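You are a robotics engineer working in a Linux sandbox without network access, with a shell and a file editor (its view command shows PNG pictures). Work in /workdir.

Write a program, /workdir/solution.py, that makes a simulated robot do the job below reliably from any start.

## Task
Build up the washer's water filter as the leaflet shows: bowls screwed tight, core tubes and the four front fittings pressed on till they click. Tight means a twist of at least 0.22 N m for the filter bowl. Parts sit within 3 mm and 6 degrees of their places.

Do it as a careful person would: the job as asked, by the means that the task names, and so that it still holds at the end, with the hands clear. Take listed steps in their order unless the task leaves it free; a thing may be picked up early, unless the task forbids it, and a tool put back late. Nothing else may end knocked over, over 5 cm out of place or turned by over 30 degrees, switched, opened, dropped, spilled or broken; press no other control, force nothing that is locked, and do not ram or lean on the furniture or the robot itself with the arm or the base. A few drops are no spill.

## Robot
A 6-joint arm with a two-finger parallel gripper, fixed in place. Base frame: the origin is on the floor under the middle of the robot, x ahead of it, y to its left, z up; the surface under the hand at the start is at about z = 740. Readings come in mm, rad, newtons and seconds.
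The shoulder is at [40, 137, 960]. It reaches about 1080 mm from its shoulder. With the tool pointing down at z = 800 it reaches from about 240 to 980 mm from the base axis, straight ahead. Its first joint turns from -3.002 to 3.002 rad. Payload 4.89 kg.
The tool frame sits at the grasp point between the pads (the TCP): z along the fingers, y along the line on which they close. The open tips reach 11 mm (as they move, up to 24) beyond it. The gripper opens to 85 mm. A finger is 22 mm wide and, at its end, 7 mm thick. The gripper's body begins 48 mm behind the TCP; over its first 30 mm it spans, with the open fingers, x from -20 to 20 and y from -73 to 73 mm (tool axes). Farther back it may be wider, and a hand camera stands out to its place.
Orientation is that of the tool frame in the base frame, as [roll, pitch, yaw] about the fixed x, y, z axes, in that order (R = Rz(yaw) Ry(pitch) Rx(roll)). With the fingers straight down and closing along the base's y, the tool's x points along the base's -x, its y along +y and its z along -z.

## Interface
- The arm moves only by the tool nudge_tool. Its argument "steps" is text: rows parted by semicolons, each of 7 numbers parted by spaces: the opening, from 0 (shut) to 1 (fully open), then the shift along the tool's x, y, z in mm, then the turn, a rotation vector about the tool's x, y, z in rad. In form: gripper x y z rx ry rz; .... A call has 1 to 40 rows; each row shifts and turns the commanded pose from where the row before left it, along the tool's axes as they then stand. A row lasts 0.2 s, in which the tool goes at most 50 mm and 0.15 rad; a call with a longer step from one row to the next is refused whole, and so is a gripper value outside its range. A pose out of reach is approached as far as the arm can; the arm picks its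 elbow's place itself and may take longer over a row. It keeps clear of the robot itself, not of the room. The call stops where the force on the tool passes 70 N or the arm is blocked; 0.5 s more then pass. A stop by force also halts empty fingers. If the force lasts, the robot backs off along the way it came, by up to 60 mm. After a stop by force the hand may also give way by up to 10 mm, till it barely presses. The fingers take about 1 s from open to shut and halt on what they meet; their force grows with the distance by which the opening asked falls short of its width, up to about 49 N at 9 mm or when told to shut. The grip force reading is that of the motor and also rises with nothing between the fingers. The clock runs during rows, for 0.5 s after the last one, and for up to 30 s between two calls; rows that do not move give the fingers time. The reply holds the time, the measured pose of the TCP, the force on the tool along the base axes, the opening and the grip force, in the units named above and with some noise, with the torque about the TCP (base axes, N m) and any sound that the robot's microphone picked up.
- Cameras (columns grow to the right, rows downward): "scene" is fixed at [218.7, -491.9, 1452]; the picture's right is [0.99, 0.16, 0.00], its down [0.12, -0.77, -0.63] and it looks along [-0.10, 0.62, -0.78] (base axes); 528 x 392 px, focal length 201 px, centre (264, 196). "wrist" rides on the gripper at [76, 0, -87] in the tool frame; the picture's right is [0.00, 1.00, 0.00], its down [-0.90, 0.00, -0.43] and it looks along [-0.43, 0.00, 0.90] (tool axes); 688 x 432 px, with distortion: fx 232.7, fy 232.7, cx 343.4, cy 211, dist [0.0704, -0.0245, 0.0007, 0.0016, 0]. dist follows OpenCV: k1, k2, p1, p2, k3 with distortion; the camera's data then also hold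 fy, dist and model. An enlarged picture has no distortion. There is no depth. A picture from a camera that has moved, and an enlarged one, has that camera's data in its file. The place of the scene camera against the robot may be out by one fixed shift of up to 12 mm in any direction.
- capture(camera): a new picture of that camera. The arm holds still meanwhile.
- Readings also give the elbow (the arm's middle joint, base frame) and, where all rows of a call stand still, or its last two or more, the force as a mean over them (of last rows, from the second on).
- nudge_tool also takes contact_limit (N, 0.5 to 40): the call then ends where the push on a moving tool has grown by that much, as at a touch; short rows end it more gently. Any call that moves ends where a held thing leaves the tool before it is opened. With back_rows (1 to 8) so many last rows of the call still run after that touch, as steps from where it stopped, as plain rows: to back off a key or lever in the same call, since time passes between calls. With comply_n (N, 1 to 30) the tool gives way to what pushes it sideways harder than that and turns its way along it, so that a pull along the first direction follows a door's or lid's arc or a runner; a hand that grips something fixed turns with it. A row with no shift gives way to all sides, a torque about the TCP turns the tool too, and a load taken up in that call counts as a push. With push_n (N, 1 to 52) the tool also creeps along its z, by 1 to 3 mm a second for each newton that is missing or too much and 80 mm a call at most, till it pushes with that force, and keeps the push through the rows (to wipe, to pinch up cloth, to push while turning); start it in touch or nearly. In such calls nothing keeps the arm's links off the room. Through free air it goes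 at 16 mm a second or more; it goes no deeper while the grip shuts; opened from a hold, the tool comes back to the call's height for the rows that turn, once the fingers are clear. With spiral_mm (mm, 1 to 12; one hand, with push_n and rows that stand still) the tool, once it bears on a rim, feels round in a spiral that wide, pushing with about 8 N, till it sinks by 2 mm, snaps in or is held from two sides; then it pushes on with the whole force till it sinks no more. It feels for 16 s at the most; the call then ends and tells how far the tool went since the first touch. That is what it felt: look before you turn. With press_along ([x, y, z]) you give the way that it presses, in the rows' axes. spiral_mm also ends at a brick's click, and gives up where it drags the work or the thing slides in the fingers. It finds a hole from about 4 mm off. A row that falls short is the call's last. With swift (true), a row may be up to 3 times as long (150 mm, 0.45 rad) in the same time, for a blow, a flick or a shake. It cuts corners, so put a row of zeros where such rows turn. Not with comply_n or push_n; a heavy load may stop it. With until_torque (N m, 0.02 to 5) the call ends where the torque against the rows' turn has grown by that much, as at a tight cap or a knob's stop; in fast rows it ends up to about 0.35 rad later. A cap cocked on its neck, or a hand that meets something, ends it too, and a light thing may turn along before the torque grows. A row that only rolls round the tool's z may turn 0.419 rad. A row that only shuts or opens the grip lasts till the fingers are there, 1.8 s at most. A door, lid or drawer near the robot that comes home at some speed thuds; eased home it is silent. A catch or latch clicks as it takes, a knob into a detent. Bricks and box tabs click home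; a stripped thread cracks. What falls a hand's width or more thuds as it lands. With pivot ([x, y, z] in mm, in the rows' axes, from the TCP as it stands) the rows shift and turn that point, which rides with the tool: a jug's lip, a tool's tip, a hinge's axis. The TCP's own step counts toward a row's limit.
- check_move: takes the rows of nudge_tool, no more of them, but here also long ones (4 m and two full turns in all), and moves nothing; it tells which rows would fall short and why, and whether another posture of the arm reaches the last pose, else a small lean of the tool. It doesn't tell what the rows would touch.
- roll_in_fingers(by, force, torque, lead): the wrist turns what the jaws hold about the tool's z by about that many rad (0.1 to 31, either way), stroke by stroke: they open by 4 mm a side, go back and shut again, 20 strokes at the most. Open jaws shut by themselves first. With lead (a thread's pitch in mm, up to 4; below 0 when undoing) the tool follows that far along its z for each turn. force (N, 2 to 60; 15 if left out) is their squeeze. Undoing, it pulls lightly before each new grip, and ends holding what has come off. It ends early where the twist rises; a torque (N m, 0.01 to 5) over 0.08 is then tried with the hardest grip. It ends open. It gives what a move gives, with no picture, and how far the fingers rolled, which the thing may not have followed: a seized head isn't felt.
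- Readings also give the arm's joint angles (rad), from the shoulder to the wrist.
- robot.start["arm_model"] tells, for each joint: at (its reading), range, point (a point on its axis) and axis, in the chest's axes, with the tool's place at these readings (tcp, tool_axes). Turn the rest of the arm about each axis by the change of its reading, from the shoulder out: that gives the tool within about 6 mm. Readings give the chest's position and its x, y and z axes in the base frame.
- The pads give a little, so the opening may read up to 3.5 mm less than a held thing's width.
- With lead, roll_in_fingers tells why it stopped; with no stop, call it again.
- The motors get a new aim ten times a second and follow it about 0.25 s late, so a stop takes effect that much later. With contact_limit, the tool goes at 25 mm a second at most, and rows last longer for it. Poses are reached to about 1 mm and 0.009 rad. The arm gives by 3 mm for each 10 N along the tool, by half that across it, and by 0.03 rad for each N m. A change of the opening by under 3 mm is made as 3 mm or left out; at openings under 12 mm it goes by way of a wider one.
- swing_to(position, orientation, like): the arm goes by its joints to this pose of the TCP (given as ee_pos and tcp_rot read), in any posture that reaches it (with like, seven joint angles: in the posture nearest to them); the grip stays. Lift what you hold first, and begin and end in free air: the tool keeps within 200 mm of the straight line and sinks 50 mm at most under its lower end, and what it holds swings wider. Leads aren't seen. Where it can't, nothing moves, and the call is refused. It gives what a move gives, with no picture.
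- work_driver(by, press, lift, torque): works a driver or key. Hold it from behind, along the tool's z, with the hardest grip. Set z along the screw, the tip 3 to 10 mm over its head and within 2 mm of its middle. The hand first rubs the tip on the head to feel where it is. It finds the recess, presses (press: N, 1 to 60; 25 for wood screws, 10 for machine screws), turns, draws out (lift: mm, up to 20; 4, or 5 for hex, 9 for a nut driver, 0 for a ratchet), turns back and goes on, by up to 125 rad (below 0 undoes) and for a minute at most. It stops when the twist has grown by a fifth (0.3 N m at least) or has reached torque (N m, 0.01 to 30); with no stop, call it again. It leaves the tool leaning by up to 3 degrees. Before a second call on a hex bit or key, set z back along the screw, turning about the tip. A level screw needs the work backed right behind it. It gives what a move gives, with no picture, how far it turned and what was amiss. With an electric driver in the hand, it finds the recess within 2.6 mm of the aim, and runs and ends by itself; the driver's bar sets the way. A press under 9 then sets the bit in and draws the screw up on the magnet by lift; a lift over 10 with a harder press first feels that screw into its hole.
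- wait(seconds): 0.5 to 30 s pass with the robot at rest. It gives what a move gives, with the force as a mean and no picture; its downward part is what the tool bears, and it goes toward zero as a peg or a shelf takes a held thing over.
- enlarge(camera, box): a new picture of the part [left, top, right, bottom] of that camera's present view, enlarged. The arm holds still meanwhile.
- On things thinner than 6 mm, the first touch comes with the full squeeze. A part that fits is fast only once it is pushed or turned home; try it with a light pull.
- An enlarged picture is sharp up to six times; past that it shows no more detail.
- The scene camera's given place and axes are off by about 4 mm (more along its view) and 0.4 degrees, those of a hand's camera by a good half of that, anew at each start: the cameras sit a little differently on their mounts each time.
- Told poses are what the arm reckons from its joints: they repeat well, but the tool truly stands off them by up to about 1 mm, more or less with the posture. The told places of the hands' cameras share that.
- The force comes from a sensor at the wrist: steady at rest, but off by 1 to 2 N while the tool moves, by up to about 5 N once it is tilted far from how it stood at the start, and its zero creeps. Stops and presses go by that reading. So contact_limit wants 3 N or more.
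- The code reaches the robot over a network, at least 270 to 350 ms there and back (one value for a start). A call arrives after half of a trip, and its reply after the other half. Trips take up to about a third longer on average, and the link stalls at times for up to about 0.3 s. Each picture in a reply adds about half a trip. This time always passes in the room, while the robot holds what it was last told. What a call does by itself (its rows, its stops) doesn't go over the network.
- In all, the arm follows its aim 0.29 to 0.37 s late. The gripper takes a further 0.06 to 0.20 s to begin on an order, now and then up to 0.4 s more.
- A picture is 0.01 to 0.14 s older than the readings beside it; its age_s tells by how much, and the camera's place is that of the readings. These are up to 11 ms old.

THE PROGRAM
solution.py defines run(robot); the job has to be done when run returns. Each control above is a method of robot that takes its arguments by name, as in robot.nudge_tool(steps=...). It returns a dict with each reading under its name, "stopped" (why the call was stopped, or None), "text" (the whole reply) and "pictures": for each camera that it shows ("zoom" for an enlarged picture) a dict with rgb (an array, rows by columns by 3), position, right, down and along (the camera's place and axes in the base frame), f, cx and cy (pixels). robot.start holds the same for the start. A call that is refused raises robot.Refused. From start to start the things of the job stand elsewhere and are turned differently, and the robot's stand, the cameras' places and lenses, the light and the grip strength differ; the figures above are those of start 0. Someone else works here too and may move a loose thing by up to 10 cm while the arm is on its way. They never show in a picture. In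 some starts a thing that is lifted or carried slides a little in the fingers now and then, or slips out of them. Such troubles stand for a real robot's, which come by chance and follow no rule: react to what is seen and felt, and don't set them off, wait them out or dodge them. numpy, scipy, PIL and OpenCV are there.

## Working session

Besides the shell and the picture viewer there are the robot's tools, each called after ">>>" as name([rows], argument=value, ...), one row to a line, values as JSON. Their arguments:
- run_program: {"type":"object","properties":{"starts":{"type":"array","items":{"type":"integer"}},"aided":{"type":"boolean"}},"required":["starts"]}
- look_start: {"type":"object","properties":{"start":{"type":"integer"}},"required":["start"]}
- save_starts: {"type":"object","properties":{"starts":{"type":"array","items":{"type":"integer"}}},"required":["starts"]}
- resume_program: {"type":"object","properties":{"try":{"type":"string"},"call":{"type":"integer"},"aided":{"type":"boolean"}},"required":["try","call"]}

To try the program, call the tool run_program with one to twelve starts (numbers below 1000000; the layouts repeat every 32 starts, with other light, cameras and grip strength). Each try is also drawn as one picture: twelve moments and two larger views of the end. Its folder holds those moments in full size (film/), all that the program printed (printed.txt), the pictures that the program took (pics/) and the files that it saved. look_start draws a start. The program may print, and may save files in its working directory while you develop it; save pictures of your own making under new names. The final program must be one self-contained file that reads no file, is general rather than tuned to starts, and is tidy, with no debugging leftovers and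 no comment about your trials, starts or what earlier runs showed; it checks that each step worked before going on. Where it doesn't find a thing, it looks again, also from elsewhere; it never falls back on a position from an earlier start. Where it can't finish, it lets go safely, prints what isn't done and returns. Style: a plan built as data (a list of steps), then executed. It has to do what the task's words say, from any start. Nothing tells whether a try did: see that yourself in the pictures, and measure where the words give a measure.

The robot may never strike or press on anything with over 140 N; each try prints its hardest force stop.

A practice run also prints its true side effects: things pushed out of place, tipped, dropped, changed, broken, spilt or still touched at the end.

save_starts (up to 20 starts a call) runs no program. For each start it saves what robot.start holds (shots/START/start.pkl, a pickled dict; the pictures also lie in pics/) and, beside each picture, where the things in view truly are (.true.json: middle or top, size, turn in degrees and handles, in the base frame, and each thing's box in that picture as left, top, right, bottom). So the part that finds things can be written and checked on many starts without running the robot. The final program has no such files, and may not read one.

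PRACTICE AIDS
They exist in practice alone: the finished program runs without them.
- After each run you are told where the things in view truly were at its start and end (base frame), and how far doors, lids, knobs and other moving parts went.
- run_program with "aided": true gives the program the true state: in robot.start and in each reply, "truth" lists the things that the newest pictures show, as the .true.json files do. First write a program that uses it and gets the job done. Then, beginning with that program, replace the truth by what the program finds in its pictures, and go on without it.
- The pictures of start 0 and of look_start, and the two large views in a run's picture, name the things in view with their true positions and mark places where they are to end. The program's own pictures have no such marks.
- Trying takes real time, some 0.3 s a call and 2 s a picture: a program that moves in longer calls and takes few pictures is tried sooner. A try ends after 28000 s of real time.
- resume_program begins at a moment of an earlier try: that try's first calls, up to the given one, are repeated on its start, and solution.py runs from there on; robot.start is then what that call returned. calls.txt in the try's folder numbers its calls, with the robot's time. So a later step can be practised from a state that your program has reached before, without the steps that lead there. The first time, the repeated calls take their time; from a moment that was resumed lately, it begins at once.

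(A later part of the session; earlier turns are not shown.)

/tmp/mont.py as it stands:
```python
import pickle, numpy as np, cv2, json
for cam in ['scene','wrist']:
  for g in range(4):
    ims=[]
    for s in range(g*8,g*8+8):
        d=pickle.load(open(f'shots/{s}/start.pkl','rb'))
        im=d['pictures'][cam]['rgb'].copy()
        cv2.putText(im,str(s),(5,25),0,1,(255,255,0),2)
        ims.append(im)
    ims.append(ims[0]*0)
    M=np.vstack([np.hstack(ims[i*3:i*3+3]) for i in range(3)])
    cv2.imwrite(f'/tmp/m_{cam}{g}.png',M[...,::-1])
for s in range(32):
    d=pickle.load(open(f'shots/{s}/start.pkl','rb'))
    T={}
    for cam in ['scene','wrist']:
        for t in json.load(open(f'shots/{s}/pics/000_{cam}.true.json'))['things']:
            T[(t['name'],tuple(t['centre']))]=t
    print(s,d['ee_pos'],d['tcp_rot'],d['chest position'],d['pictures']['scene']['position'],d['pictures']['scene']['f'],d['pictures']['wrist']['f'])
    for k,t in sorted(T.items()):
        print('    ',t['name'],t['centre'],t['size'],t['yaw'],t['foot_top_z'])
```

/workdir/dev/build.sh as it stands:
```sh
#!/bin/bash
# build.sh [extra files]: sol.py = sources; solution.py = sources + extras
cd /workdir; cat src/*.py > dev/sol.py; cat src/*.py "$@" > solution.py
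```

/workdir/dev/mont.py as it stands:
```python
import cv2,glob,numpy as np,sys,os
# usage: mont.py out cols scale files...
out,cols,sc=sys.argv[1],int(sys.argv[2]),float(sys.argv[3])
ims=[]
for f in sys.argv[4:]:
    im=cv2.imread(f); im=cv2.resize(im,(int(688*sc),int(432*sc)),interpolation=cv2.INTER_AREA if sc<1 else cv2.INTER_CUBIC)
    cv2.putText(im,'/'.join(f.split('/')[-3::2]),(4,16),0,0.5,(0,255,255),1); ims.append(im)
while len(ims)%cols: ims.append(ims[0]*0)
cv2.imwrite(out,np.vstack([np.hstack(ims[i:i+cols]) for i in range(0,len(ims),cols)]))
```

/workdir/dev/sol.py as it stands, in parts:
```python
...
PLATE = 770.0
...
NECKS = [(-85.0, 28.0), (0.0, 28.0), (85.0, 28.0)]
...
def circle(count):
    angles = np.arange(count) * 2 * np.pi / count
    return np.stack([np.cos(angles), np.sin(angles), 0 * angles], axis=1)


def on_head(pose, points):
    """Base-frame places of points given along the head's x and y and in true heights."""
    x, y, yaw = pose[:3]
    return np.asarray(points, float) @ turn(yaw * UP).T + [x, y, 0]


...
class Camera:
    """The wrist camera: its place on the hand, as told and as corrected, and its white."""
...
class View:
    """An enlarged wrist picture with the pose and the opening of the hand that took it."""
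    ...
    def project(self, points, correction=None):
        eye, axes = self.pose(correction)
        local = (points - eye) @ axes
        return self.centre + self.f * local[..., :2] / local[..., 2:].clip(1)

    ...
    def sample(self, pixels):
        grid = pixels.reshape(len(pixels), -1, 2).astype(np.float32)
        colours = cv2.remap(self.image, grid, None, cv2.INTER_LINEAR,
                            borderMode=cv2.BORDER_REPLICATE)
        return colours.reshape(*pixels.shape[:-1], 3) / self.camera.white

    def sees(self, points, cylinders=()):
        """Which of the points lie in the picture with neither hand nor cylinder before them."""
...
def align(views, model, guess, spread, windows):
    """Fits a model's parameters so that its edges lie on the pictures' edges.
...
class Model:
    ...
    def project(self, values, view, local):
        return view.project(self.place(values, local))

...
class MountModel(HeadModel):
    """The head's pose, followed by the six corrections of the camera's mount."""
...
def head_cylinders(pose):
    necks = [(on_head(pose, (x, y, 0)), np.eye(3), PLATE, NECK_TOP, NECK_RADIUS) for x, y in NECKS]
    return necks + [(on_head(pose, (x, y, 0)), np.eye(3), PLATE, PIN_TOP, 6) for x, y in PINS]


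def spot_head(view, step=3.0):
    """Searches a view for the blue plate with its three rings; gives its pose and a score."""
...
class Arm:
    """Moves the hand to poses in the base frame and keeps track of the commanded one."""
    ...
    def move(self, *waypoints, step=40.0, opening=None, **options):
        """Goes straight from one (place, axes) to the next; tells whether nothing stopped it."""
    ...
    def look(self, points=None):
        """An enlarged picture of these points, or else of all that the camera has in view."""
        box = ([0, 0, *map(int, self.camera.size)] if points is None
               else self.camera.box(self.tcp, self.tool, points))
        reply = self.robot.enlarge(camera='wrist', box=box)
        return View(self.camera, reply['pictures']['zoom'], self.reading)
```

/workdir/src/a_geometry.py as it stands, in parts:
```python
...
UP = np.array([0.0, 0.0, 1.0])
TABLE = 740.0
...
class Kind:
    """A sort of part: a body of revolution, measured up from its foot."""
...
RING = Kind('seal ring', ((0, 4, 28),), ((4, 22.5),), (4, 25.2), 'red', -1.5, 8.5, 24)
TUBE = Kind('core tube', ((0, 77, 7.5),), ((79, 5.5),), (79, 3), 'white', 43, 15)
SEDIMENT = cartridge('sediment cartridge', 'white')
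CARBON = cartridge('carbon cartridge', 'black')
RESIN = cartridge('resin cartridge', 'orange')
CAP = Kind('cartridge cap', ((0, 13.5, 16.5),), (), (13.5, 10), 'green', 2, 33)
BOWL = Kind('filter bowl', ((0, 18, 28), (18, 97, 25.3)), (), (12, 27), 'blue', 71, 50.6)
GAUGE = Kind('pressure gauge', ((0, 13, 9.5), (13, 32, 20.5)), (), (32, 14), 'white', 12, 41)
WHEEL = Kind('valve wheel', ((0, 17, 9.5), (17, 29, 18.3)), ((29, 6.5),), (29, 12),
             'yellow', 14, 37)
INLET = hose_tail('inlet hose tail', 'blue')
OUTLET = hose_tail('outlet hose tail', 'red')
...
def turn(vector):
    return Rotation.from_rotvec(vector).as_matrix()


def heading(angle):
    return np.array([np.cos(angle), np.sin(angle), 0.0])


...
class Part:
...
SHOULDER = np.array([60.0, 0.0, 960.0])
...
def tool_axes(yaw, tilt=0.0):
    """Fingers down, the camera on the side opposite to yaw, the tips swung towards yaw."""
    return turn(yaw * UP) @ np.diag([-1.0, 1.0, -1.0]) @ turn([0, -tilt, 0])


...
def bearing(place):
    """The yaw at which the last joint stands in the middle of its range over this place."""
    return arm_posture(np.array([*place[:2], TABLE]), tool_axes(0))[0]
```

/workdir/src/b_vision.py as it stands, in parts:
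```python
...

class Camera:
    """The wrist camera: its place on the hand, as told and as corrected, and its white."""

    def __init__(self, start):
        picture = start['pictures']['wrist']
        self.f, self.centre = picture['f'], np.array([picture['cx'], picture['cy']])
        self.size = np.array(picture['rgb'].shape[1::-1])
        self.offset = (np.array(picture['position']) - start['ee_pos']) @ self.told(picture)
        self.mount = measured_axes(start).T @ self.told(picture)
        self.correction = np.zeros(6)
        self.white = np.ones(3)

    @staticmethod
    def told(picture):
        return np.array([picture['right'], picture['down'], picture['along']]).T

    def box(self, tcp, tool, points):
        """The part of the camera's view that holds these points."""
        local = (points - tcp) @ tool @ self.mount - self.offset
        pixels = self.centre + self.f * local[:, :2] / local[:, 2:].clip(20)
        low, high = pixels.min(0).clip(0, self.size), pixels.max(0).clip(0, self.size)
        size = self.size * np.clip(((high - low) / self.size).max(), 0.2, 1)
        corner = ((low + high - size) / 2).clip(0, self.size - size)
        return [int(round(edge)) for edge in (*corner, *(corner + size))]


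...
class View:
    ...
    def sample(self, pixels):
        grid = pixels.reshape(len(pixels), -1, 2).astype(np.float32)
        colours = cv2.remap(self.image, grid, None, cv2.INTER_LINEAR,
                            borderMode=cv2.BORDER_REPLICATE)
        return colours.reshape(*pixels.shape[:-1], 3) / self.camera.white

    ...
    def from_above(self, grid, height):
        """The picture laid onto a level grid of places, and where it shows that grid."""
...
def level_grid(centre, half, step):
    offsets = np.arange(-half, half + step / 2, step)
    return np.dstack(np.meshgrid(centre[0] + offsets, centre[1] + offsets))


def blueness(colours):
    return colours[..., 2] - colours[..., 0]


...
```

```bash
cd /workdir && cat > dev/data.py <<'E'
import sys,pickle,time,glob; sys.path.insert(0,'/workdir/dev')
import sol
from sol import *
np.set_printoptions(precision=2,suppress=True,linewidth=170)
STARTS=[0,1,2,4,5,11,13,15,19,21,24,28]
def load(s):
    S,D,T=pickle.load(open(f'/workdir/runs/022_start{s}/data.pkl','rb'))
    cam=Camera(S); V={k:[View(cam,p,r) for t,r,p in D if t==k] for k in('spot','cal','survey')}
    try: x=np.load(f'/tmp/cal{s}.npy'); cam.correction=x[3:]
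    except OSError:
        g,_=spot_head(V['spot'][0])
        x,sup=align(V['cal'],MountModel(cam),[*g,0,0,0,0,0,0],[10,10,.1,4,4,4,.008,.008,.008],(10,8,6,4,3,2,1,.7,.7)); np.save(f'/tmp/cal{s}.npy',x)
    U=[]
    for t in T:
        if not any(u['name']==t['name'] and np.linalg.norm(np.subtract(u['centre'],t['centre']))<20 for u in U): U.append(t)
    return cam,V,x[:3],U
def save(name,ims,cols):
    ims=[np.clip(i,0,255).astype(np.uint8) for i in ims]; ims=[np.dstack([i]*3) if i.ndim==2 else i for i in ims]
    h=max(i.shape[0] for i in ims); w=max(i.shape[1] for i in ims)
    ims=[np.pad(i,((0,h-i.shape[0]),(0,w-i.shape[1]),(0,0))) for i in ims]
    while len(ims)%cols: ims.append(ims[0]*0)
    cv2.imwrite(name,np.vstack([np.hstack(ims[i:i+cols]) for i in range(0,len(ims),cols)])[...,::-1])
E
python - <<'E'
import sys; sys.path.insert(0,'dev')
from data import *
for s in STARTS:
    cam,V,h,T=load(s)
    pts=np.concatenate([on_head(h,(*NECKS[0],PLATE)+32.7*circle(48))])
    c=np.concatenate([v.sample(v.project(pts[v.sees(pts,head_cylinders(h))])) for v in V['cal']])
    print(s,np.median(c,0),len(T),[(t['name'][:6],t['centre'],t['foot_top_z']) for t in T if 'gauge' in t['name']])
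print([(t['name'],t['size']) for t in T if 'tray' in t['name'] or 'leaf' in t['name']])
E
python dev/mont.py /tmp/m.png 3 0.75 $(ls runs/022_start19/pics/*zoom.png | tail -10 | sed -n '2,4p;7,9p') $(ls runs/022_start4/pics/*zoom.png | tail -10 | sed -n '2,4p;7,9p')
```

```text
0 [214.34 209.07 200.47] 16 []
1 [230.66 225.24 221.21] 16 []
2 [218.71 221.43 226.17] 16 []
4 [206.73 198.03 188.83] 16 []
5 [253.5  253.32 253.1 ] 16 []
11 [215.2  216.31 211.53] 16 []
13 [207.16 206.   202.43] 16 []
15 [227.08 224.06 219.96] 16 []
19 [252.62 253.96 254.33] 16 []
21 [225.31 230.14 231.62] 16 []
24 [230.96 226.71 220.36] 16 []
28 [213.4  220.08 221.44] 16 []
[]
```

View /tmp/m.png

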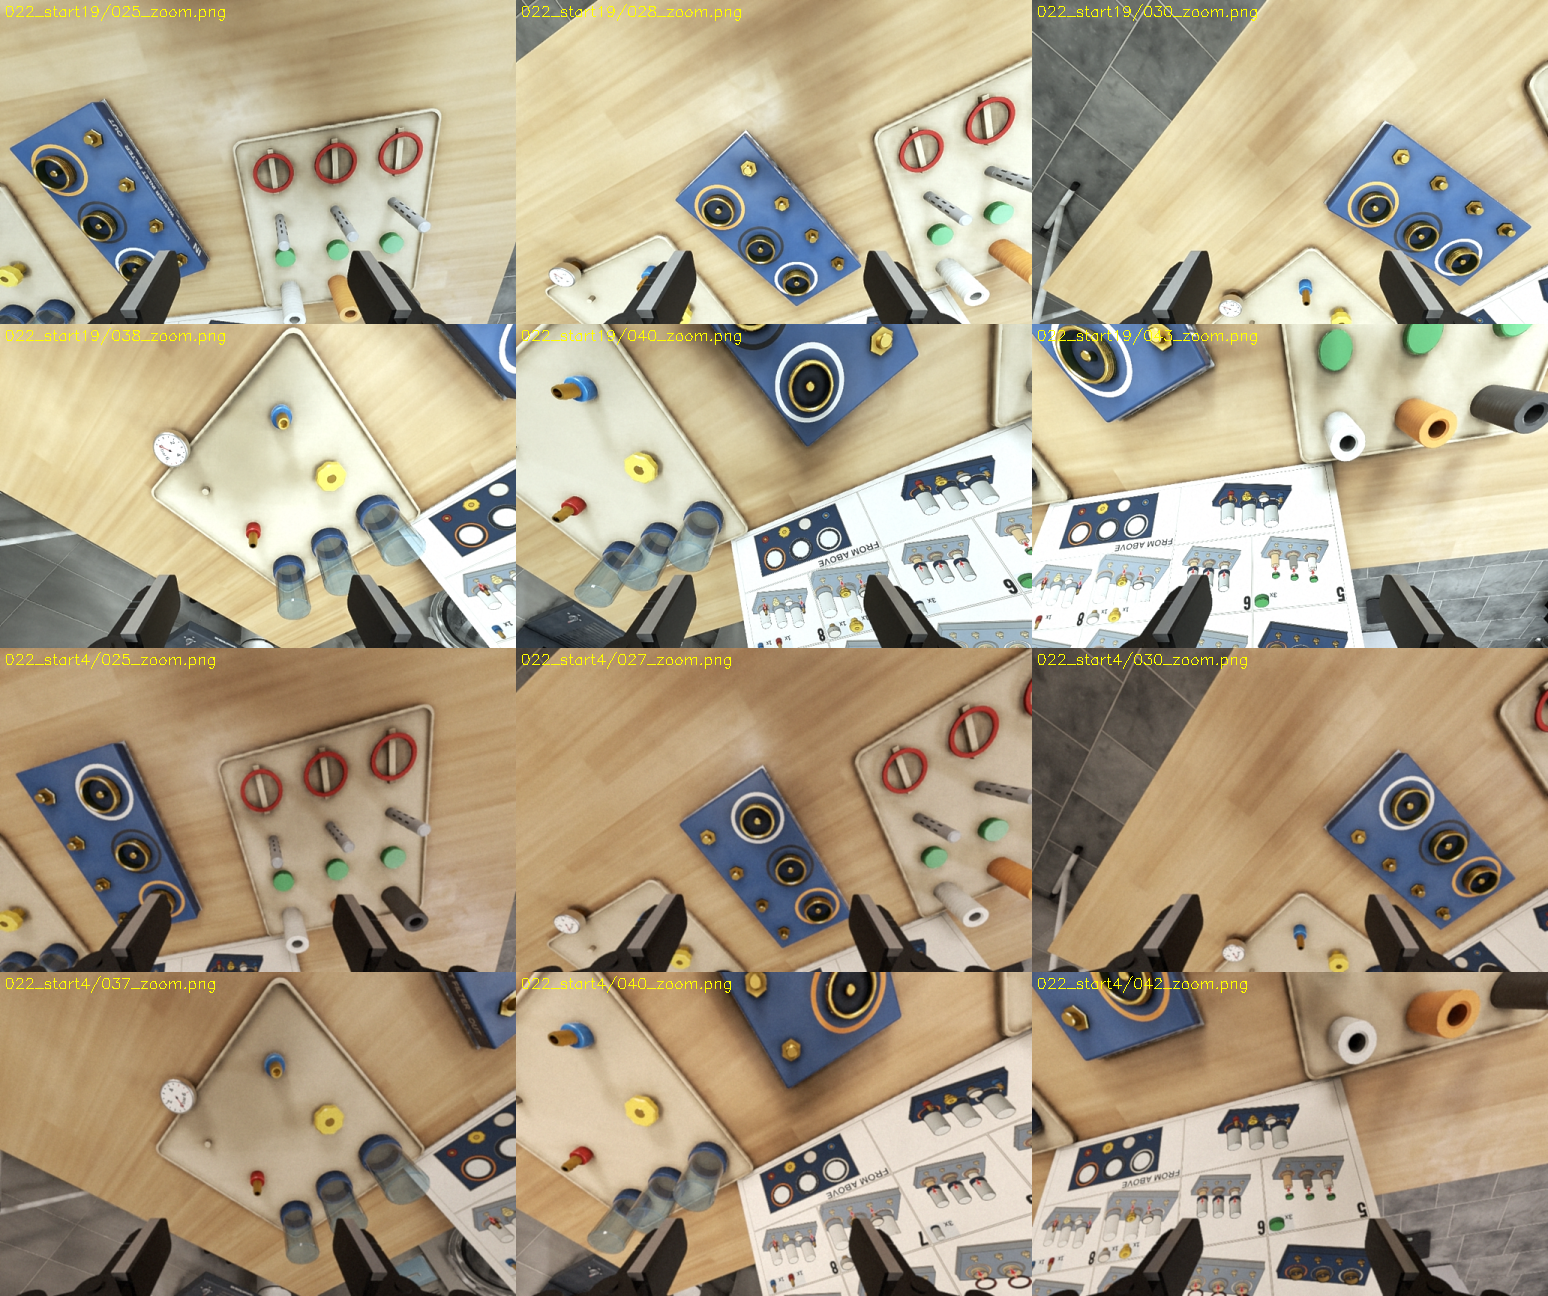

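```bash
cd /workdir && cat >> src/b_vision.py <<'E'


class PartModel(Model):
    """A part's rims and outline; parameters: its shift along and lean about a frame's axes."""

    def __init__(self, part, others=(), frame=np.eye(3), pivot=0.0):
        super().__init__(others)
        self.part, self.frame, self.pivot = part, frame, pivot

    def placed(self, values):
        axes = turn(self.frame[:, :2] @ values[3:5]) @ self.part.axes
        swing = self.pivot * (self.part.axes[:, 2] - axes[:, 2])
        return Part(self.part.kind, self.part.foot + self.frame @ values[:3] + swing, axes)

    def place(self, values, local):
        part = self.placed(values)
        return part.foot + local @ part.axes.T

    def edges(self, values, view):
        part = self.placed(values)
        eye = (view.eye - part.foot) @ part.axes
        rims, lines = list(part.kind.marks), []
        for low, high, radius in part.kind.body:
            rims += [(low, radius), (high, radius)]
            heights = np.arange(low + 1.5, high - 1, 2.5)[:, None]
            apart = np.arccos(min(radius / np.hypot(*eye[:2]), 1))
            for angle in np.arctan2(eye[1], eye[0]) + np.array([apart, -apart]):
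                if np.hypot(*eye[:2]) > 0.15 * eye[2] + radius:
                    lines.append((radius * heading(angle) + heights * UP, 0 * heights + UP))
        for height, radius in rims:
            spokes = circle(int(2.5 * radius) + 8)
            lines.append((height * UP + radius * spokes, np.cross(UP, spokes)))
        local, tangents = (np.concatenate(column) for column in zip(*lines))
        seen = view.sees(self.place(values, local), part.cylinders + self.others)
        return local[seen], tangents[seen]
E
dev/build.sh; cat > /tmp/t3.py <<'E'
import sys; sys.path.insert(0,'dev')
from data import *
N={'seal ring':RING,'core tube':TUBE,'sediment cartridge':SEDIMENT,'carbon cartridge':CARBON,'resin cartridge':RESIN,'cartridge cap':CAP,'filter bowl':BOWL}
def truth(T):
    P=[Part(N[t['name']],np.array([*t['centre'][:2],753. if 'ring' in t['name'] else 745.])) for t in T if t['name'] in N]
    b=min([p for p in P if p.kind is BOWL],key=lambda p:p.foot[0]).foot
    return P+[Part(k,b+[x,y,0]) for k,x,y in((INLET,-131,-152),(WHEEL,-64,-84),(OUTLET,35,-184))]
if __name__=='__main__':
  C={}
  for s in STARTS:
    cam,V,h,T=load(s)
    pts=on_head(h,(*NECKS[0],PLATE)+32.7*circle(48))
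    cam.white=np.median(np.concatenate([v.sample(v.project(pts[v.sees(pts,head_cylinders(h))])) for v in V['cal']]),0)
    P=truth(T); tray=Part(Kind('tray',((0,0,1),),(),(0,12),'',0,0),(P[-3].foot+P[-1].foot)/2); wood=Part(Kind('wood',((0,0,1),),(),(0,12),'',0,0),np.array([h[0]-170,h[1]-170,740]))
    for p in P+[tray,wood]:
        pts=p.foot+p.kind.patch[0]*UP+p.kind.patch[1]*circle(24)
        for v in V['survey']:
            ok=v.sees(pts,p.cylinders)
            if ok.sum()>8:
                c=np.median(v.sample(v.project(pts[ok])),0).astype(np.float32); hsv=cv2.cvtColor(c[None,None],cv2.COLOR_RGB2HSV)[0,0]
                C.setdefault(p.kind.name,[]).append([(hsv[0]+60)%360-60,hsv[1],hsv[2],(c[0]-c[2])/c.max()])
  for k,v in C.items(): print(k,len(v),*np.percentile(v,[3,50,97],axis=0).T)
E
python /tmp/t3.py
```

```text
seal ring 99 [0.57 3.69 5.18] [0.56 0.63 0.69] [0.63 0.82 0.94] [0.56 0.63 0.69]
sediment cartridge 39 [  1.55 207.92 238.42] [0.   0.01 0.05] [0.95 1.06 1.22] [-0.05 -0.01  0.02]
cartridge cap 131 [132.57 138.4  149.49] [0.15 0.36 0.44] [0.77 0.9  1.06] [-0.16 -0.11 -0.05]
carbon cartridge 30 [-40.5  183.74 265.26] [0.02 0.04 0.09] [0.31 0.47 0.59] [-0.09 -0.01  0.07]
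resin cartridge 36 [33.84 37.62 45.26] [0.34 0.46 0.56] [0.91 1.04 1.17] [0.34 0.46 0.56]
core tube 86 [166.88 218.19 241.24] [0.   0.04 0.08] [0.84 0.99 1.13] [-0.08 -0.04 -0.  ]
inlet hose tail 56 [204.7  210.97 215.06] [0.46 0.56 0.66] [0.57 0.8  0.92] [-0.66 -0.56 -0.46]
valve wheel 48 [50.06 52.74 60.94] [0.42 0.52 0.62] [0.93 1.04 1.18] [0.42 0.52 0.62]
outlet hose tail 31 [2.64 4.85 7.2 ] [0.65 0.7  0.76] [0.5  0.69 0.8 ] [0.65 0.7  0.76]
tray 51 [34.77 38.73 64.6 ] [0.08 0.13 0.23] [0.79 0.95 1.1 ] [0.07 0.13 0.23]
wood 39 [30.58 35.2  43.44] [0.21 0.29 0.39] [0.73 0.91 1.  ] [0.21 0.29 0.39]
```

```bash
cd /workdir && cat > src/c_finding.py <<'E'


# --------------------------------------------------------------- finding parts

HUES = {'red': (3, 12, 0.3, 0.5), 'orange': (36, 9, 0.28, 0.44), 'yellow': (57, 8, 0.25, 0.4),
        'green': (140, 25, 0.06, 0.15), 'blue': (215, 20, 0.15, 0.35)}
LEVELS = (TABLE + 3, TABLE + 13, PLATE)


def ramp(values, none, full):
    return ((values - none) / (full - none)).clip(0, 1)


def likeness(colours, name):
    """How well white-balanced pixels answer to a colour's name, from 0 to 1."""
    hue, saturation, value = cv2.split(cv2.cvtColor(colours.astype(np.float32), cv2.COLOR_RGB2HSV))
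    if name == 'white':
        return (ramp(-blueness(colours) / (value + 0.01), 0.09, 0.02) * ramp(saturation, 0.2, 0.12)
                * ramp(value, 0.4, 0.6))
    if name == 'black':
        return ramp(value, 0.7, 0.55) * ramp(saturation, 0.35, 0.2)
    middle, width, pale, full = HUES[name]
    off = abs((hue - middle + 180) % 360 - 180)
    return ramp(off, width + 5, width) * ramp(saturation, pale, full)


def colour_match(views, part, others=()):
    """How much of what the views show of a part's coloured face has its colour."""
    height, radius = part.kind.patch
    points = part.foot + (height * UP + radius * circle(24)) @ part.axes.T
    pixels = [view.sample(view.project(points)[None])[0][view.sees(points, [*part.cylinders, *others])]
              for view in views]
    pixels = np.concatenate(pixels)
    return likeness(pixels[None], part.kind.colour).mean() if len(pixels) else 0.0


def coloured_spots(views, kind, centre, half, step=2.5):
    """Places of the foot at which the views agree on a face of this kind's colour, best first."""
    grid = level_grid(centre, half, step)
    height, radius = kind.patch
    outline = max(size for low, high, size in kind.body if low <= height <= high)
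    distance = np.linalg.norm(level_grid((0, 0), 40, step), axis=2)
    inside, outside = abs(distance - radius) < 2.5, abs(distance - outline - 6) < 3
    template = inside / inside.sum() - outside / outside.sum()
    scores = []
    for level in LEVELS:
        total, count = 0, 0.5
        for view in views:
            colours, seen = view.from_above(grid, level + height)
            total, count = total + likeness(colours, kind.colour) * seen, count + seen
        scores.append(cv2.filter2D(total / count, -1, template))
    scores = np.array(scores)
    peaks = np.argwhere((scores == maximum_filter(scores, (5, 11, 11))) & (scores > 0.15))
    peaks = sorted(map(tuple, peaks), key=lambda peak: -scores[peak])
    return [(np.array([*grid[peak[1:]], LEVELS[peak[0]]]), scores[peak]) for peak in peaks]


def fit_standing(views, part, others=(), spread=(6, 6, 6), windows=(5, 4, 3, 2, 1.5, 1)):
    """Refines where a part stands; gives it and how well the views bear it out."""
    model = PartModel(part, others)
    values, shares = align(views, model, np.zeros(5), [*spread, 1e-4, 1e-4], windows)
    part, shares = model.placed(values), shares[~np.isnan(shares)]
    return part, (shares.mean() if len(shares) else 0.0)
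E
dev/build.sh; cat > /tmp/t4.py <<'E'
import sys; sys.path.insert(0,'dev'); sys.path.insert(0,'/tmp')
from data import *
from t3 import truth
K=[RING,TUBE,SEDIMENT,CARBON,RESIN,CAP,BOWL,GAUGE,WHEEL,INLET,OUTLET]
def one(s):
    out=[]
    cam,V,h,T=load(s)
    pts=on_head(h,(*NECKS[0],PLATE)+32.7*circle(48))
    cam.white=np.median(np.concatenate([v.sample(v.project(pts[v.sees(pts,head_cylinders(h))])) for v in V['cal']]),0)
    P=truth(T); W=V['survey']+V['spot']; t=time.time()
    for k in K:
        for n,(f,sc) in enumerate(coloured_spots(W,k,h,540)[:10]):
            vs=sorted([v for v in W if v.sees(np.array([f+k.height*UP,f])).any()],key=lambda v:np.linalg.norm(v.eye-f))[:5]
            p,sup=fit_standing(vs,Part(k,f))
            e=min([p.foot-q.foot for q in P if q.kind is k]+[np.ones(3)*99],key=np.linalg.norm)
            out.append((s,k.name,n,sc,sup,colour_match(vs,p) if vs else 0,len(vs),p.foot,e))
    print(s,round(time.time()-t)); return out
if __name__=='__main__':
    from multiprocessing import Pool
    cv2.setNumThreads(1)
    R=sum(Pool(2).map(one,STARTS),[]); pickle.dump(R,open('/tmp/R.pkl','wb'))
E
cat > /tmp/t4b.py <<'E'
import pickle,numpy as np
np.set_printoptions(precision=2,suppress=True,linewidth=170)
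R=pickle.load(open('/tmp/R.pkl','rb'))
for k in dict.fromkeys(r[1] for r in R):
    A=[r for r in R if r[1]==k]
    if 'gauge' in k: good=[max([r for r in A if r[0]==s],key=lambda r:r[3]*r[4]) for s in {r[0] for r in A}]; print([(r[0],r[7].round()) for r in good])
    else: good=[r for r in A if np.linalg.norm(r[8][:2])<6]
    bad=[r for r in A if not any(r is g for g in good)]
    G=np.array([r[2:7] for r in good]); E=np.array([r[8] for r in good])
    print(k,len(good),'min',G.min(0),'maxrank',G[:,0].max(),'err',E.mean(0),E.std(0))
    for r in sorted(bad,key=lambda r:-r[3]*r[4]*r[5])[:2]: print('     bad',r[0],np.array(r[2:7]),r[7].round())
E
OMP_NUM_THREADS=1 python /tmp/t4.py; python /tmp/t4b.py
```

```text
multiprocessing.pool.RemoteTraceback: 
"""
Traceback (most recent call last):
  File "/tmp/t4.py", line 12, in one
    for n,(f,sc) in enumerate(coloured_spots(W,k,h,540)[:10]):
                              ~~~~~~~~~~~~~~^^^^^^^^^^^
  File "/workdir/dev/sol.py", line 498, in coloured_spots
    outline = max(size for low, high, size in kind.body if low <= height <= high)
ValueError: max() iterable argument is empty
"""

The above exception was the direct cause of the following exception:

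Traceback (most recent call last):
  File "/tmp/t4.py", line 21, in <module>
    R=sum(Pool(2).map(one,STARTS),[]); pickle.dump(R,open('/tmp/R.pkl','wb'))
          ~~~~~~~~~~~^^^^^^^^^^^^
ValueError: max() iterable argument is empty
Traceback (most recent call last):
  File "/tmp/t4b.py", line 3, in <module>
    R=pickle.load(open('/tmp/R.pkl','rb'))
                  ~~~~^^^^^^^^^^^^^^^^^^^
FileNotFoundError: [Errno 2] No such file or directory: '/tmp/R.pkl'
```

```bash
cd /workdir && sed -i "s/((79, 5.5),), (79, 3)/((79, 5.5),), (77, 3)/; s/(), (12, 27), 'blue', 71/(), (17, 25.5), 'blue', 71/" src/a_geometry.py && python - <<'E'
p='src/c_finding.py'; s=open(p).read()
s=s.replace("""    pixels = [view.sample(view.project(points)[None])[0][view.sees(points, [*part.cylinders, *others])]
              for view in views]
    pixels = np.concatenate(pixels)
""","""    pixels = np.concatenate([view.sample(view.project(points))[view.sees(points, others)]
                             for view in views])
""")
open(p,'w').write(s)
E
dev/build.sh; OMP_NUM_THREADS=1 python /tmp/t4.py; python /tmp/t4b.py
```

```text
2 8
4 8
5 8
11 9
19 9
21 9
seal ring 36 min [0.   0.75 0.   0.99 2.  ] maxrank 2.0 err [-0.1  -0.56 -0.74] [0.82 1.04 2.26]
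     bad 0 [3.   0.17 0.   0.23 5.  ] [953. -10. 743.]
     bad 28 [3.   0.16 0.   0.18 3.  ] [1042.   86.  743.]
core tube 34 min [0.   0.61 0.   1.   3.  ] maxrank 2.0 err [-0.37  0.63 -1.82] [0.97 0.87 0.22]
     bad 4 [7.   0.49 0.   0.93 2.  ] [1199.  353.  770.]
     bad 4 [9.   0.49 0.   0.94 2.  ] [1230.  382.  753.]
sediment cartridge 12 min [0.   0.56 0.   0.94 5.  ] maxrank 0.0 err [-0.62  0.05 -1.62] [0.98 1.09 0.42]
     bad 1 [3.   0.44 0.01 0.64 5.  ] [531. 743. 744.]
     bad 2 [9.   0.35 0.   0.8  2.  ] [1113.  543.  753.]
carbon cartridge 12 min [0.   0.59 0.   0.93 4.  ] maxrank 0.0 err [ 0.13 -0.03 -1.47] [1.25 0.63 0.35]
     bad 0 [5.   0.34 0.   0.99 3.  ] [888. 802. 770.]
     bad 28 [4.   0.41 0.   1.   1.  ] [832. 768. 770.]
resin cartridge 12 min [0.   0.32 0.   0.78 4.  ] maxrank 0.0 err [-0.14 -0.78 -1.72] [1.14 1.27 0.39]
     bad 2 [1.   0.27 0.   0.44 1.  ] [908. 696. 770.]
     bad 0 [8.   0.2  0.   0.55 3.  ] [323. 404. 743.]
cartridge cap 39 min [0.   0.81 0.   0.92 3.  ] maxrank 4.0 err [-0.4  -1.63 -1.86] [1.45 1.03 0.2 ]
     bad 1 [4.   0.53 0.   1.   1.  ] [1009.  728.  753.]
     bad 1 [3.   0.56 0.   1.   1.  ] [981. 715. 770.]
filter bowl 29 min [1.   0.26 0.   0.41 2.  ] maxrank 9.0 err [ 0.26  0.45 -1.69] [1.73 1.47 0.32]
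     bad 1 [1.   0.38 0.   0.6  5.  ] [625. 261. 752.]
     bad 15 [6.   0.33 0.   0.91 1.  ] [1017.  751.  770.]
[(0, array([838., -53., 743.])), (1, array([894., 468., 770.])), (2, array([1153.,  556.,  770.])), (4, array([ 879., -147.,  743.])), (5, array([852., -18., 743.])), (11, array([895.,  51., 743.])), (13, array([896.,  15., 743.])), (15, array([860.,  -2., 743.])), (19, array([889., -87., 743.])), (21, array([781.,  -9., 743.])), (24, array([ 826., -120.,  743.])), (28, array([957., 403., 770.]))]
pressure gauge 12 min [0.   0.36 0.   0.59 1.  ] maxrank 8.0 err [99. 99. 99.] [0. 0. 0.]
     bad 15 [8.   0.37 0.   0.91 2.  ] [1042.  818.  743.]
     bad 2 [0.   0.88 0.   0.99 5.  ] [878. -62. 743.]
valve wheel 12 min [0.   0.73 0.   0.99 5.  ] maxrank 0.0 err [-0.76 -0.2  -1.9 ] [0.93 1.59 0.08]
     bad 19 [1.   0.56 0.   0.97 1.  ] [1145.  540.  743.]
     bad 19 [2.   0.48 0.   0.82 1.  ] [1110.  513.  770.]
inlet hose tail 12 min [3.   0.41 0.   0.65 4.  ] maxrank 8.0 err [-0.85 -0.22 -1.92] [1.39 1.16 0.17]
     bad 28 [2.   0.48 0.   0.83 3.  ] [789. 574. 753.]
     bad 4 [3.   0.46 0.   0.96 4.  ] [914. 293. 753.]
outlet hose tail 6 min [0.   0.41 0.   0.66 2.  ] maxrank 0.0 err [-2.13  0.05 -1.8 ] [1.81 1.08 0.19]
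     bad 15 [0.   0.43 0.   0.63 3.  ] [977.  51. 743.]
     bad 1 [2.   0.23 0.   0.4  1.  ] [1191.  503.  770.]
```

```bash
cd /workdir && python - <<'E'
p='src/c_finding.py'; s=open(p).read()
s=s.replace("cv2.cvtColor(colours.astype(np.float32), cv2.COLOR_RGB2HSV))","cv2.cvtColor(colours, cv2.COLOR_RGB2HSV))")
s=s.replace("    hue, saturation, value =","    colours = (colours / WHITE).astype(np.float32)\n    hue, saturation, value =")
open(p,'w').write(s)
p='src/b_vision.py'; s=open(p).read()
s=s.replace("self.white = np.ones(3)","self.gain = np.ones(3, np.float32)").replace("/ self.camera.white","* self.camera.gain")
s=s.replace("class Camera:","WHITE = 220.0\n\n\nclass Camera:")
open(p,'w').write(s)
p='/tmp/t4.py'; s=open(p).read()
s=s.replace("cam.white=np.median","cam.gain=WHITE/np.median").replace("[:10]","[:25]")
open(p,'w').write(s)
E
dev/build.sh; OMP_NUM_THREADS=1 python /tmp/t4.py | tr '\n' ';'; python /tmp/t4b.py
```

```text
0 11;1 11;13 10;15 10;19 10;21 11;2 10;4 11;5 10;11 11;24 11;28 11;seal ring 36 min [0.   0.75 0.72 1.   2.  ] maxrank 2.0 err [ 0.07 -0.02 -1.17] [0.66 0.6  0.58]
     bad 4 [3.   0.16 0.26 0.18 4.  ] [1041.  -57.  745.]
     bad 1 [3.   0.16 0.2  0.23 3.  ] [1011.  118.  740.]
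core tube 35 min [0.   0.53 0.69 1.   3.  ] maxrank 13.0 err [-0.1  -0.01 -0.14] [0.86 0.66 0.58]
     bad 11 [3.   0.63 0.35 1.   3.  ] [411. 621. 770.]
     bad 15 [23.    0.43  0.49  1.    2.  ] [1139.  400.  772.]
sediment cartridge 12 min [0.   0.56 0.52 0.93 5.  ] maxrank 0.0 err [-0.25 -0.01 -0.27] [0.69 0.69 0.41]
     bad 1 [3.   0.44 0.91 0.63 5.  ] [531. 743. 745.]
     bad 19 [1.   0.47 0.37 0.97 2.  ] [1073.  135.  749.]
carbon cartridge 12 min [0.   0.59 0.73 0.87 4.  ] maxrank 0.0 err [ 0.18  0.34 -0.08] [1.03 0.45 0.65]
     bad 28 [3.   0.44 0.43 0.86 2.  ] [1222.  231.  752.]
     bad 15 [6.   0.37 0.39 1.   1.  ] [1030.  743.  743.]
resin cartridge 12 min [0.   0.32 0.7  0.53 4.  ] maxrank 0.0 err [ 0.01  0.09 -0.07] [0.7  0.56 0.46]
     bad 0 [1.   0.35 0.4  0.56 3.  ] [959. 665. 740.]
     bad 4 [3.   0.26 0.39 0.69 2.  ] [1163.   59.  742.]
cartridge cap 39 min [0.   0.81 0.62 0.86 3.  ] maxrank 4.0 err [-0.08  0.05 -0.55] [0.9  0.69 0.61]
     bad 1 [4.   0.53 0.55 0.99 1.  ] [1010.  725.  753.]
     bad 1 [3.   0.56 0.55 0.84 1.  ] [984. 712. 771.]
filter bowl 36 min [1.   0.24 0.46 0.41 2.  ] maxrank 12.0 err [0.14 0.12 0.31] [0.88 0.96 1.54]
     bad 19 [7.   0.28 0.39 0.95 1.  ] [1076.  730.  754.]
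     bad 19 [13.    0.25  0.39  0.95  1.  ] [1056.  718.  768.]
[(0, array([838., -51., 744.])), (1, array([898.,  73., 744.])), (2, array([879., -63., 742.])), (4, array([ 880., -147.,  741.])), (5, array([854., -19., 739.])), (11, array([895.,  53., 742.])), (13, array([897.,  17., 740.])), (15, array([858.,  -0., 745.])), (19, array([890., -87., 741.])), (21, array([780.,  -5., 744.])), (24, array([ 826., -122.,  740.])), (28, array([927.,  -4., 741.]))]
pressure gauge 12 min [0.   0.82 0.35 0.94 5.  ] maxrank 0.0 err [99. 99. 99.] [0. 0. 0.]
     bad 0 [2.   0.5  0.46 1.   2.  ] [1140.  549.  768.]
     bad 0 [6.   0.45 0.5  1.   2.  ] [1165.  564.  754.]
valve wheel 12 min [0.   0.73 0.54 0.99 5.  ] maxrank 0.0 err [ 0.6  -0.95 -1.58] [0.77 0.89 0.42]
     bad 19 [1.   0.56 0.46 0.79 1.  ] [1146.  538.  743.]
     bad 19 [2.   0.48 0.42 0.81 1.  ] [1108.  512.  770.]
inlet hose tail 12 min [3.   0.41 0.58 0.58 4.  ] maxrank 8.0 err [ 0.39 -0.36 -0.62] [0.68 0.94 1.36]
     bad 15 [0.   0.56 0.28 0.92 4.  ] [559. 268. 745.]
     bad 28 [0.   0.53 0.32 0.86 4.  ] [599. 206. 747.]
outlet hose tail 7 min [0.   0.41 0.63 0.64 2.  ] maxrank 0.0 err [ 0.22 -0.15 -1.18] [0.72 0.36 1.57]
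     bad 15 [0.   0.43 0.36 0.67 3.  ] [981.  51. 741.]
     bad 4 [0.   0.46 0.3  0.7  4.  ] [1012.  -54.  740.]
```

```bash
cd /workdir && cat > dev/h_close.py <<'E'

import pickle
def run(robot):
    D=[]
    class R:
        start=robot.start
        def __getattr__(s,k): return getattr(robot,k)
        def enlarge(s,**k):
            r=robot.enlarge(**k); D.append((tag[0],{k:v for k,v in arm.reading.items() if k!='truth'},r['pictures']['zoom'])); return r
    tag=['spot']
    arm=Arm(R())
    def go(p,R): arm.move((np.array(p,float),R))
    go(SHOULDER*[1,1,0]+650*heading(.4)+1050*UP,tool_axes(.4))
    pose,score=spot_head(arm.look())
    c=np.array([*pose[:2],0]); b=bearing(c); V=[]; tag[0]='cal'
    corners=on_head(pose,[(x,y,PLATE) for x in(-145,145) for y in (-78,78)])
    for dx,dy,z,yaw in [(0,0,950,-2.1),(0,0,865,-1.05),(0,-100,950,0),(-60,100,950,0),(60,0,950,0),(0,0,865,1.05),(0,0,950,2.1)]:
        go(c+turn(b*UP)@[dx,dy,z],tool_axes(b+yaw)); V.append(arm.look(corners))
    P={21:[(RING,424,396,753),(TUBE,477,449,745),(CAP,527,499,745),(SEDIMENT,580,552,745),(RESIN,520,612,745),(BOWL,880,230,745),(WHEEL,816,146,745),(INLET,749,78,745),(GAUGE,780,-5,745),(OUTLET,915,46,745)],
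       0:[(RING,459,361,753),(TUBE,513,414,745),(CAP,562,463,745),(SEDIMENT,615,516,745),(CARBON,495,636,745),(BOWL,916,194,745),(WHEEL,852,110,745),(INLET,785,42,745),(GAUGE,838,-51,745),(OUTLET,951,10,745)]}[21 if c[0]<610 else 0]
    for k,x,y,z in P:
        tag[0]=(k.name,x,y,z); b=bearing((x,y)); go([*arm.aim[:2],880],arm.axes)
        pts=np.array([x,y,z])+np.concatenate([circle(8)*(k.radius+12),circle(8)*(k.radius+12)+k.height*UP])
        for yaw in (-2.,0,2.):
            go([x,y,max(arm.aim[2],880)],tool_axes(b+yaw)) if yaw==-2 else go([x,y,arm.aim[2]],tool_axes(b+yaw))
            go([x,y,870 if k is BOWL or k is WHEEL else 855 if y>300 else 825],arm.axes)
            arm.look(pts)
    go([*arm.aim[:2],880],arm.axes)
    pickle.dump((robot.start,D),open('data.pkl','wb'))
E
dev/build.sh dev/h_close.py
```

```text
(no output)
```

>>> run_program(starts=[0,21])

```text
start 0: the program ran to its end; ended at 254 s after 117 calls; force stops 0; side effects: none; picture: runs/023_start0/film.png
truly, at the start (base frame, mm): filter head middle [626.0, 263.0, 763.0], turned 34.0 degrees; seal ring middle [339.0, 481.0, 755.0], turned -45.0 degrees; sediment cartridge middle [615.0, 516.0, 780.0], turned -45.0 degrees; cartridge cap middle [442.0, 583.0, 752.0], turned -45.0 degrees; seal ring middle [399.0, 421.0, 755.0], turned -45.0 degrees; carbon cartridge middle [495.0, 636.0, 780.0], turned -45.0 degrees; cartridge cap middle [502.0, 523.0, 752.0], turned -45.0 degrees; seal ring middle [459.0, 361.0, 755.0], turned -45.0 degrees; resin cartridge middle [555.0, 576.0, 780.0], turned -45.0 degrees; cartridge cap middle [562.0, 463.0, 752.0], turned -45.0 degrees; core tube middle [392.0, 534.0, 784.0], turned -45.0 degrees; filter bowl middle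 [916.0, 194.0, 793.0], turned -45.0 degrees; core tube middle [452.0, 474.0, 784.0], turned -45.0 degrees; filter bowl middle [976.0, 134.0, 793.0], turned -45.0 degrees; core tube middle [513.0, 414.0, 784.0], turned -45.0 degrees; filter bowl middle [1036.0, 74.0, 793.0], turned -45.0 degrees
truly, at the end (base frame, mm): filter head middle [626.0, 263.0, 763.0], turned 34.0 degrees; seal ring middle [339.0, 481.0, 755.0], turned -45.0 degrees; seal ring middle [399.0, 421.0, 755.0], turned -45.0 degrees; seal ring middle [459.0, 361.0, 755.0], turned -45.0 degrees; filter bowl middle [901.0, 149.0, 793.0], turned -45.0 degrees; filter bowl middle [976.0, 134.0, 793.0], turned -45.0 degrees; core tube middle [513.0, 414.0, 784.0], turned -45.0 degrees; filter bowl middle [1036.0, 74.0, 793.0], turned -45.0 degrees; inlet hose tail middle [785.0, 42.0, 767.0], turned -45.0 degrees; outlet hose tail middle [951.0, 10.0, 767.0], turned -45.0 degrees; pressure gauge middle [838.0, -50.0, 761.0], turned -2.0 degrees; shut-off wheel middle [852.0, 110.0, 759.0], turned -45.0 degrees; bowl tray middle [905.0, 63.0, 748.0], turned -45.0 degrees

start 21: the program ran to its end; ended at 242 s after 117 calls; force stops 0; side effects: none; picture: runs/023_start21/film.png
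truly, at the start (base frame, mm): filter head middle [596.0, 262.0, 763.0], turned -107.0 degrees; seal ring middle [304.0, 516.0, 755.0], turned -45.0 degrees; sediment cartridge middle [580.0, 552.0, 780.0], turned -45.0 degrees; cartridge cap middle [407.0, 619.0, 752.0], turned -45.0 degrees; seal ring middle [364.0, 456.0, 755.0], turned -45.0 degrees; carbon cartridge middle [460.0, 672.0, 780.0], turned -45.0 degrees; cartridge cap middle [467.0, 559.0, 752.0], turned -45.0 degrees; seal ring middle [424.0, 396.0, 755.0], turned -45.0 degrees; resin cartridge middle [520.0, 612.0, 780.0], turned -45.0 degrees; cartridge cap middle [527.0, 499.0, 752.0], turned -45.0 degrees; core tube middle [357.0, 569.0, 784.0], turned -45.0 degrees; filter bowl middle [880.0, 230.0, 793.0], turned -45.0 degrees; core tube middle [417.0, 509.0, 784.0], turned -45.0 degrees; filter bowl middle [940.0, 170.0, 793.0], turned -45.0 degrees; core tube middle [477.0, 449.0, 784.0], turned -45.0 degrees; filter bowl middle [1001.0, 110.0, 793.0], turned -45.0 degrees
truly, at the end (base frame, mm): filter head middle [596.0, 262.0, 763.0], turned -107.0 degrees; seal ring middle [304.0, 516.0, 755.0], turned -45.0 degrees; seal ring middle [364.0, 456.0, 755.0], turned -45.0 degrees; seal ring middle [424.0, 396.0, 755.0], turned -45.0 degrees; filter bowl middle [880.0, 230.0, 793.0], turned -45.0 degrees; filter bowl middle [940.0, 170.0, 793.0], turned -45.0 degrees; core tube middle [477.0, 449.0, 784.0], turned -45.0 degrees; filter bowl middle [1001.0, 110.0, 793.0], turned -45.0 degrees; inlet hose tail middle [749.0, 78.0, 767.0], turned -45.0 degrees; outlet hose tail middle [916.0, 46.0, 767.0], turned -45.0 degrees; pressure gauge middle [883.0, 25.0, 761.0], turned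 177.0 degrees; shut-off wheel middle [817.0, 145.0, 759.0], turned -45.0 degrees; bowl tray middle [870.0, 99.0, 748.0], turned -45.0 degrees
```

```bash
cd /workdir && cat >> dev/data.py <<'E'
K=[RING,TUBE,SEDIMENT,CARBON,RESIN,CAP,BOWL,GAUGE,WHEEL,INLET,OUTLET]; KN={k.name:k for k in K}
def whiten(cam,V,h):
    pts=on_head(h,(*NECKS[0],PLATE)+32.7*circle(48))
    cam.gain=WHITE/np.median(np.concatenate([v.sample(v.project(pts[v.sees(pts,head_cylinders(h))])) for v in V]),0)
def load_close(s):
    S,D=pickle.load(open(f'/workdir/runs/023_start{s}/data.pkl','rb'))
    cam=Camera(S); V={}
    for t,r,p in D: V.setdefault(t,[]).append(View(cam,p,r)); V[t][-1].raw=p['rgb']
    g,_=spot_head(V.pop('spot')[0]); C=V.pop('cal')
    x,sup=align(C,MountModel(cam),[*g,0,0,0,0,0,0],[10,10,.1,4,4,4,.008,.008,.008],(10,8,6,4,3,2,1,.7,.7)); whiten(cam,C,x)
    return V
def draw(v,model,values,crop=True,size=300,raw=None):
    im=np.ascontiguousarray(getattr(v,'raw',v.image)).astype(np.uint8).copy()
    L,_=model.edges(values,v); px=v.project(model.place(values,L))
    if not len(px): return im[:size,:size]
    c=(px.min(0)+px.max(0))/2; h=(px.max(0)-px.min(0)).max()*.62; k=size/2/h
    im=cv2.warpAffine(im,np.array([[k,0,size/2-k*c[0]],[0,k,size/2-k*c[1]]]),(size,size),flags=cv2.INTER_CUBIC)
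    for u,w in (px-c)*k+size/2: cv2.circle(im,(int(u*16),int(w*16)),14,(255,0,255),-1,cv2.LINE_AA,4)
    return im
E
cat > /tmp/t5.py <<'E'
import sys; sys.path.insert(0,'dev')
from data import *
ims=[]
for s in (0,21):
    V=load_close(s)
    for (n,x,y,z),vs in V.items():
        p,sup=fit_standing(vs,Part(KN[n],np.array([x,y,z],float)),spread=(3,3,3),windows=(3,2,1.5,1,.7))
        print(s,n,p.foot-[x,y,z],round(sup,2))
        if (s==0)!=(n in('filter bowl',)) : ims+=[draw(v,PartModel(p),np.zeros(5),size=330) for v in vs[1:]]
save('/tmp/m.png',ims[:20],4)
E
python /tmp/t5.py
```

```text
0 seal ring [ 0.65 -1.17 -0.75] 0.76
0 core tube [-0.43 -1.19  0.12] 0.72
0 cartridge cap [ 0.   -0.57 -1.09] 0.85
0 sediment cartridge [ 0.21 -0.34 -0.23] 0.68
0 carbon cartridge [-0.04  0.03 -0.46] 0.73
0 filter bowl [-0.3  -0.02  0.79] 0.22
0 valve wheel [-0.3  -0.82 -1.61] 0.59
0 inlet hose tail [-0.75 -0.02  0.81] 0.66
0 pressure gauge [-0.29  0.08 -1.67] 0.59
0 outlet hose tail [-0.29  0.27  1.01] 0.65
21 seal ring [-0.13 -0.05 -0.95] 0.77
21 core tube [ 0.17 -0.17 -0.35] 0.77
21 cartridge cap [-0.25 -0.36 -1.58] 0.87
21 sediment cartridge [-0.1  -0.38 -0.52] 0.7
21 resin cartridge [-0.47 -0.18 -0.55] 0.72
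21 filter bowl [ 0.45 -0.17  0.99] 0.67
21 valve wheel [ 0.59 -1.09 -1.38] 0.63
21 inlet hose tail [ 0.52 -0.4   0.17] 0.71
21 pressure gauge [-0.75 -0.91 -0.12] 0.16
21 outlet hose tail [ 0.71 -0.13  0.85] 0.72
```

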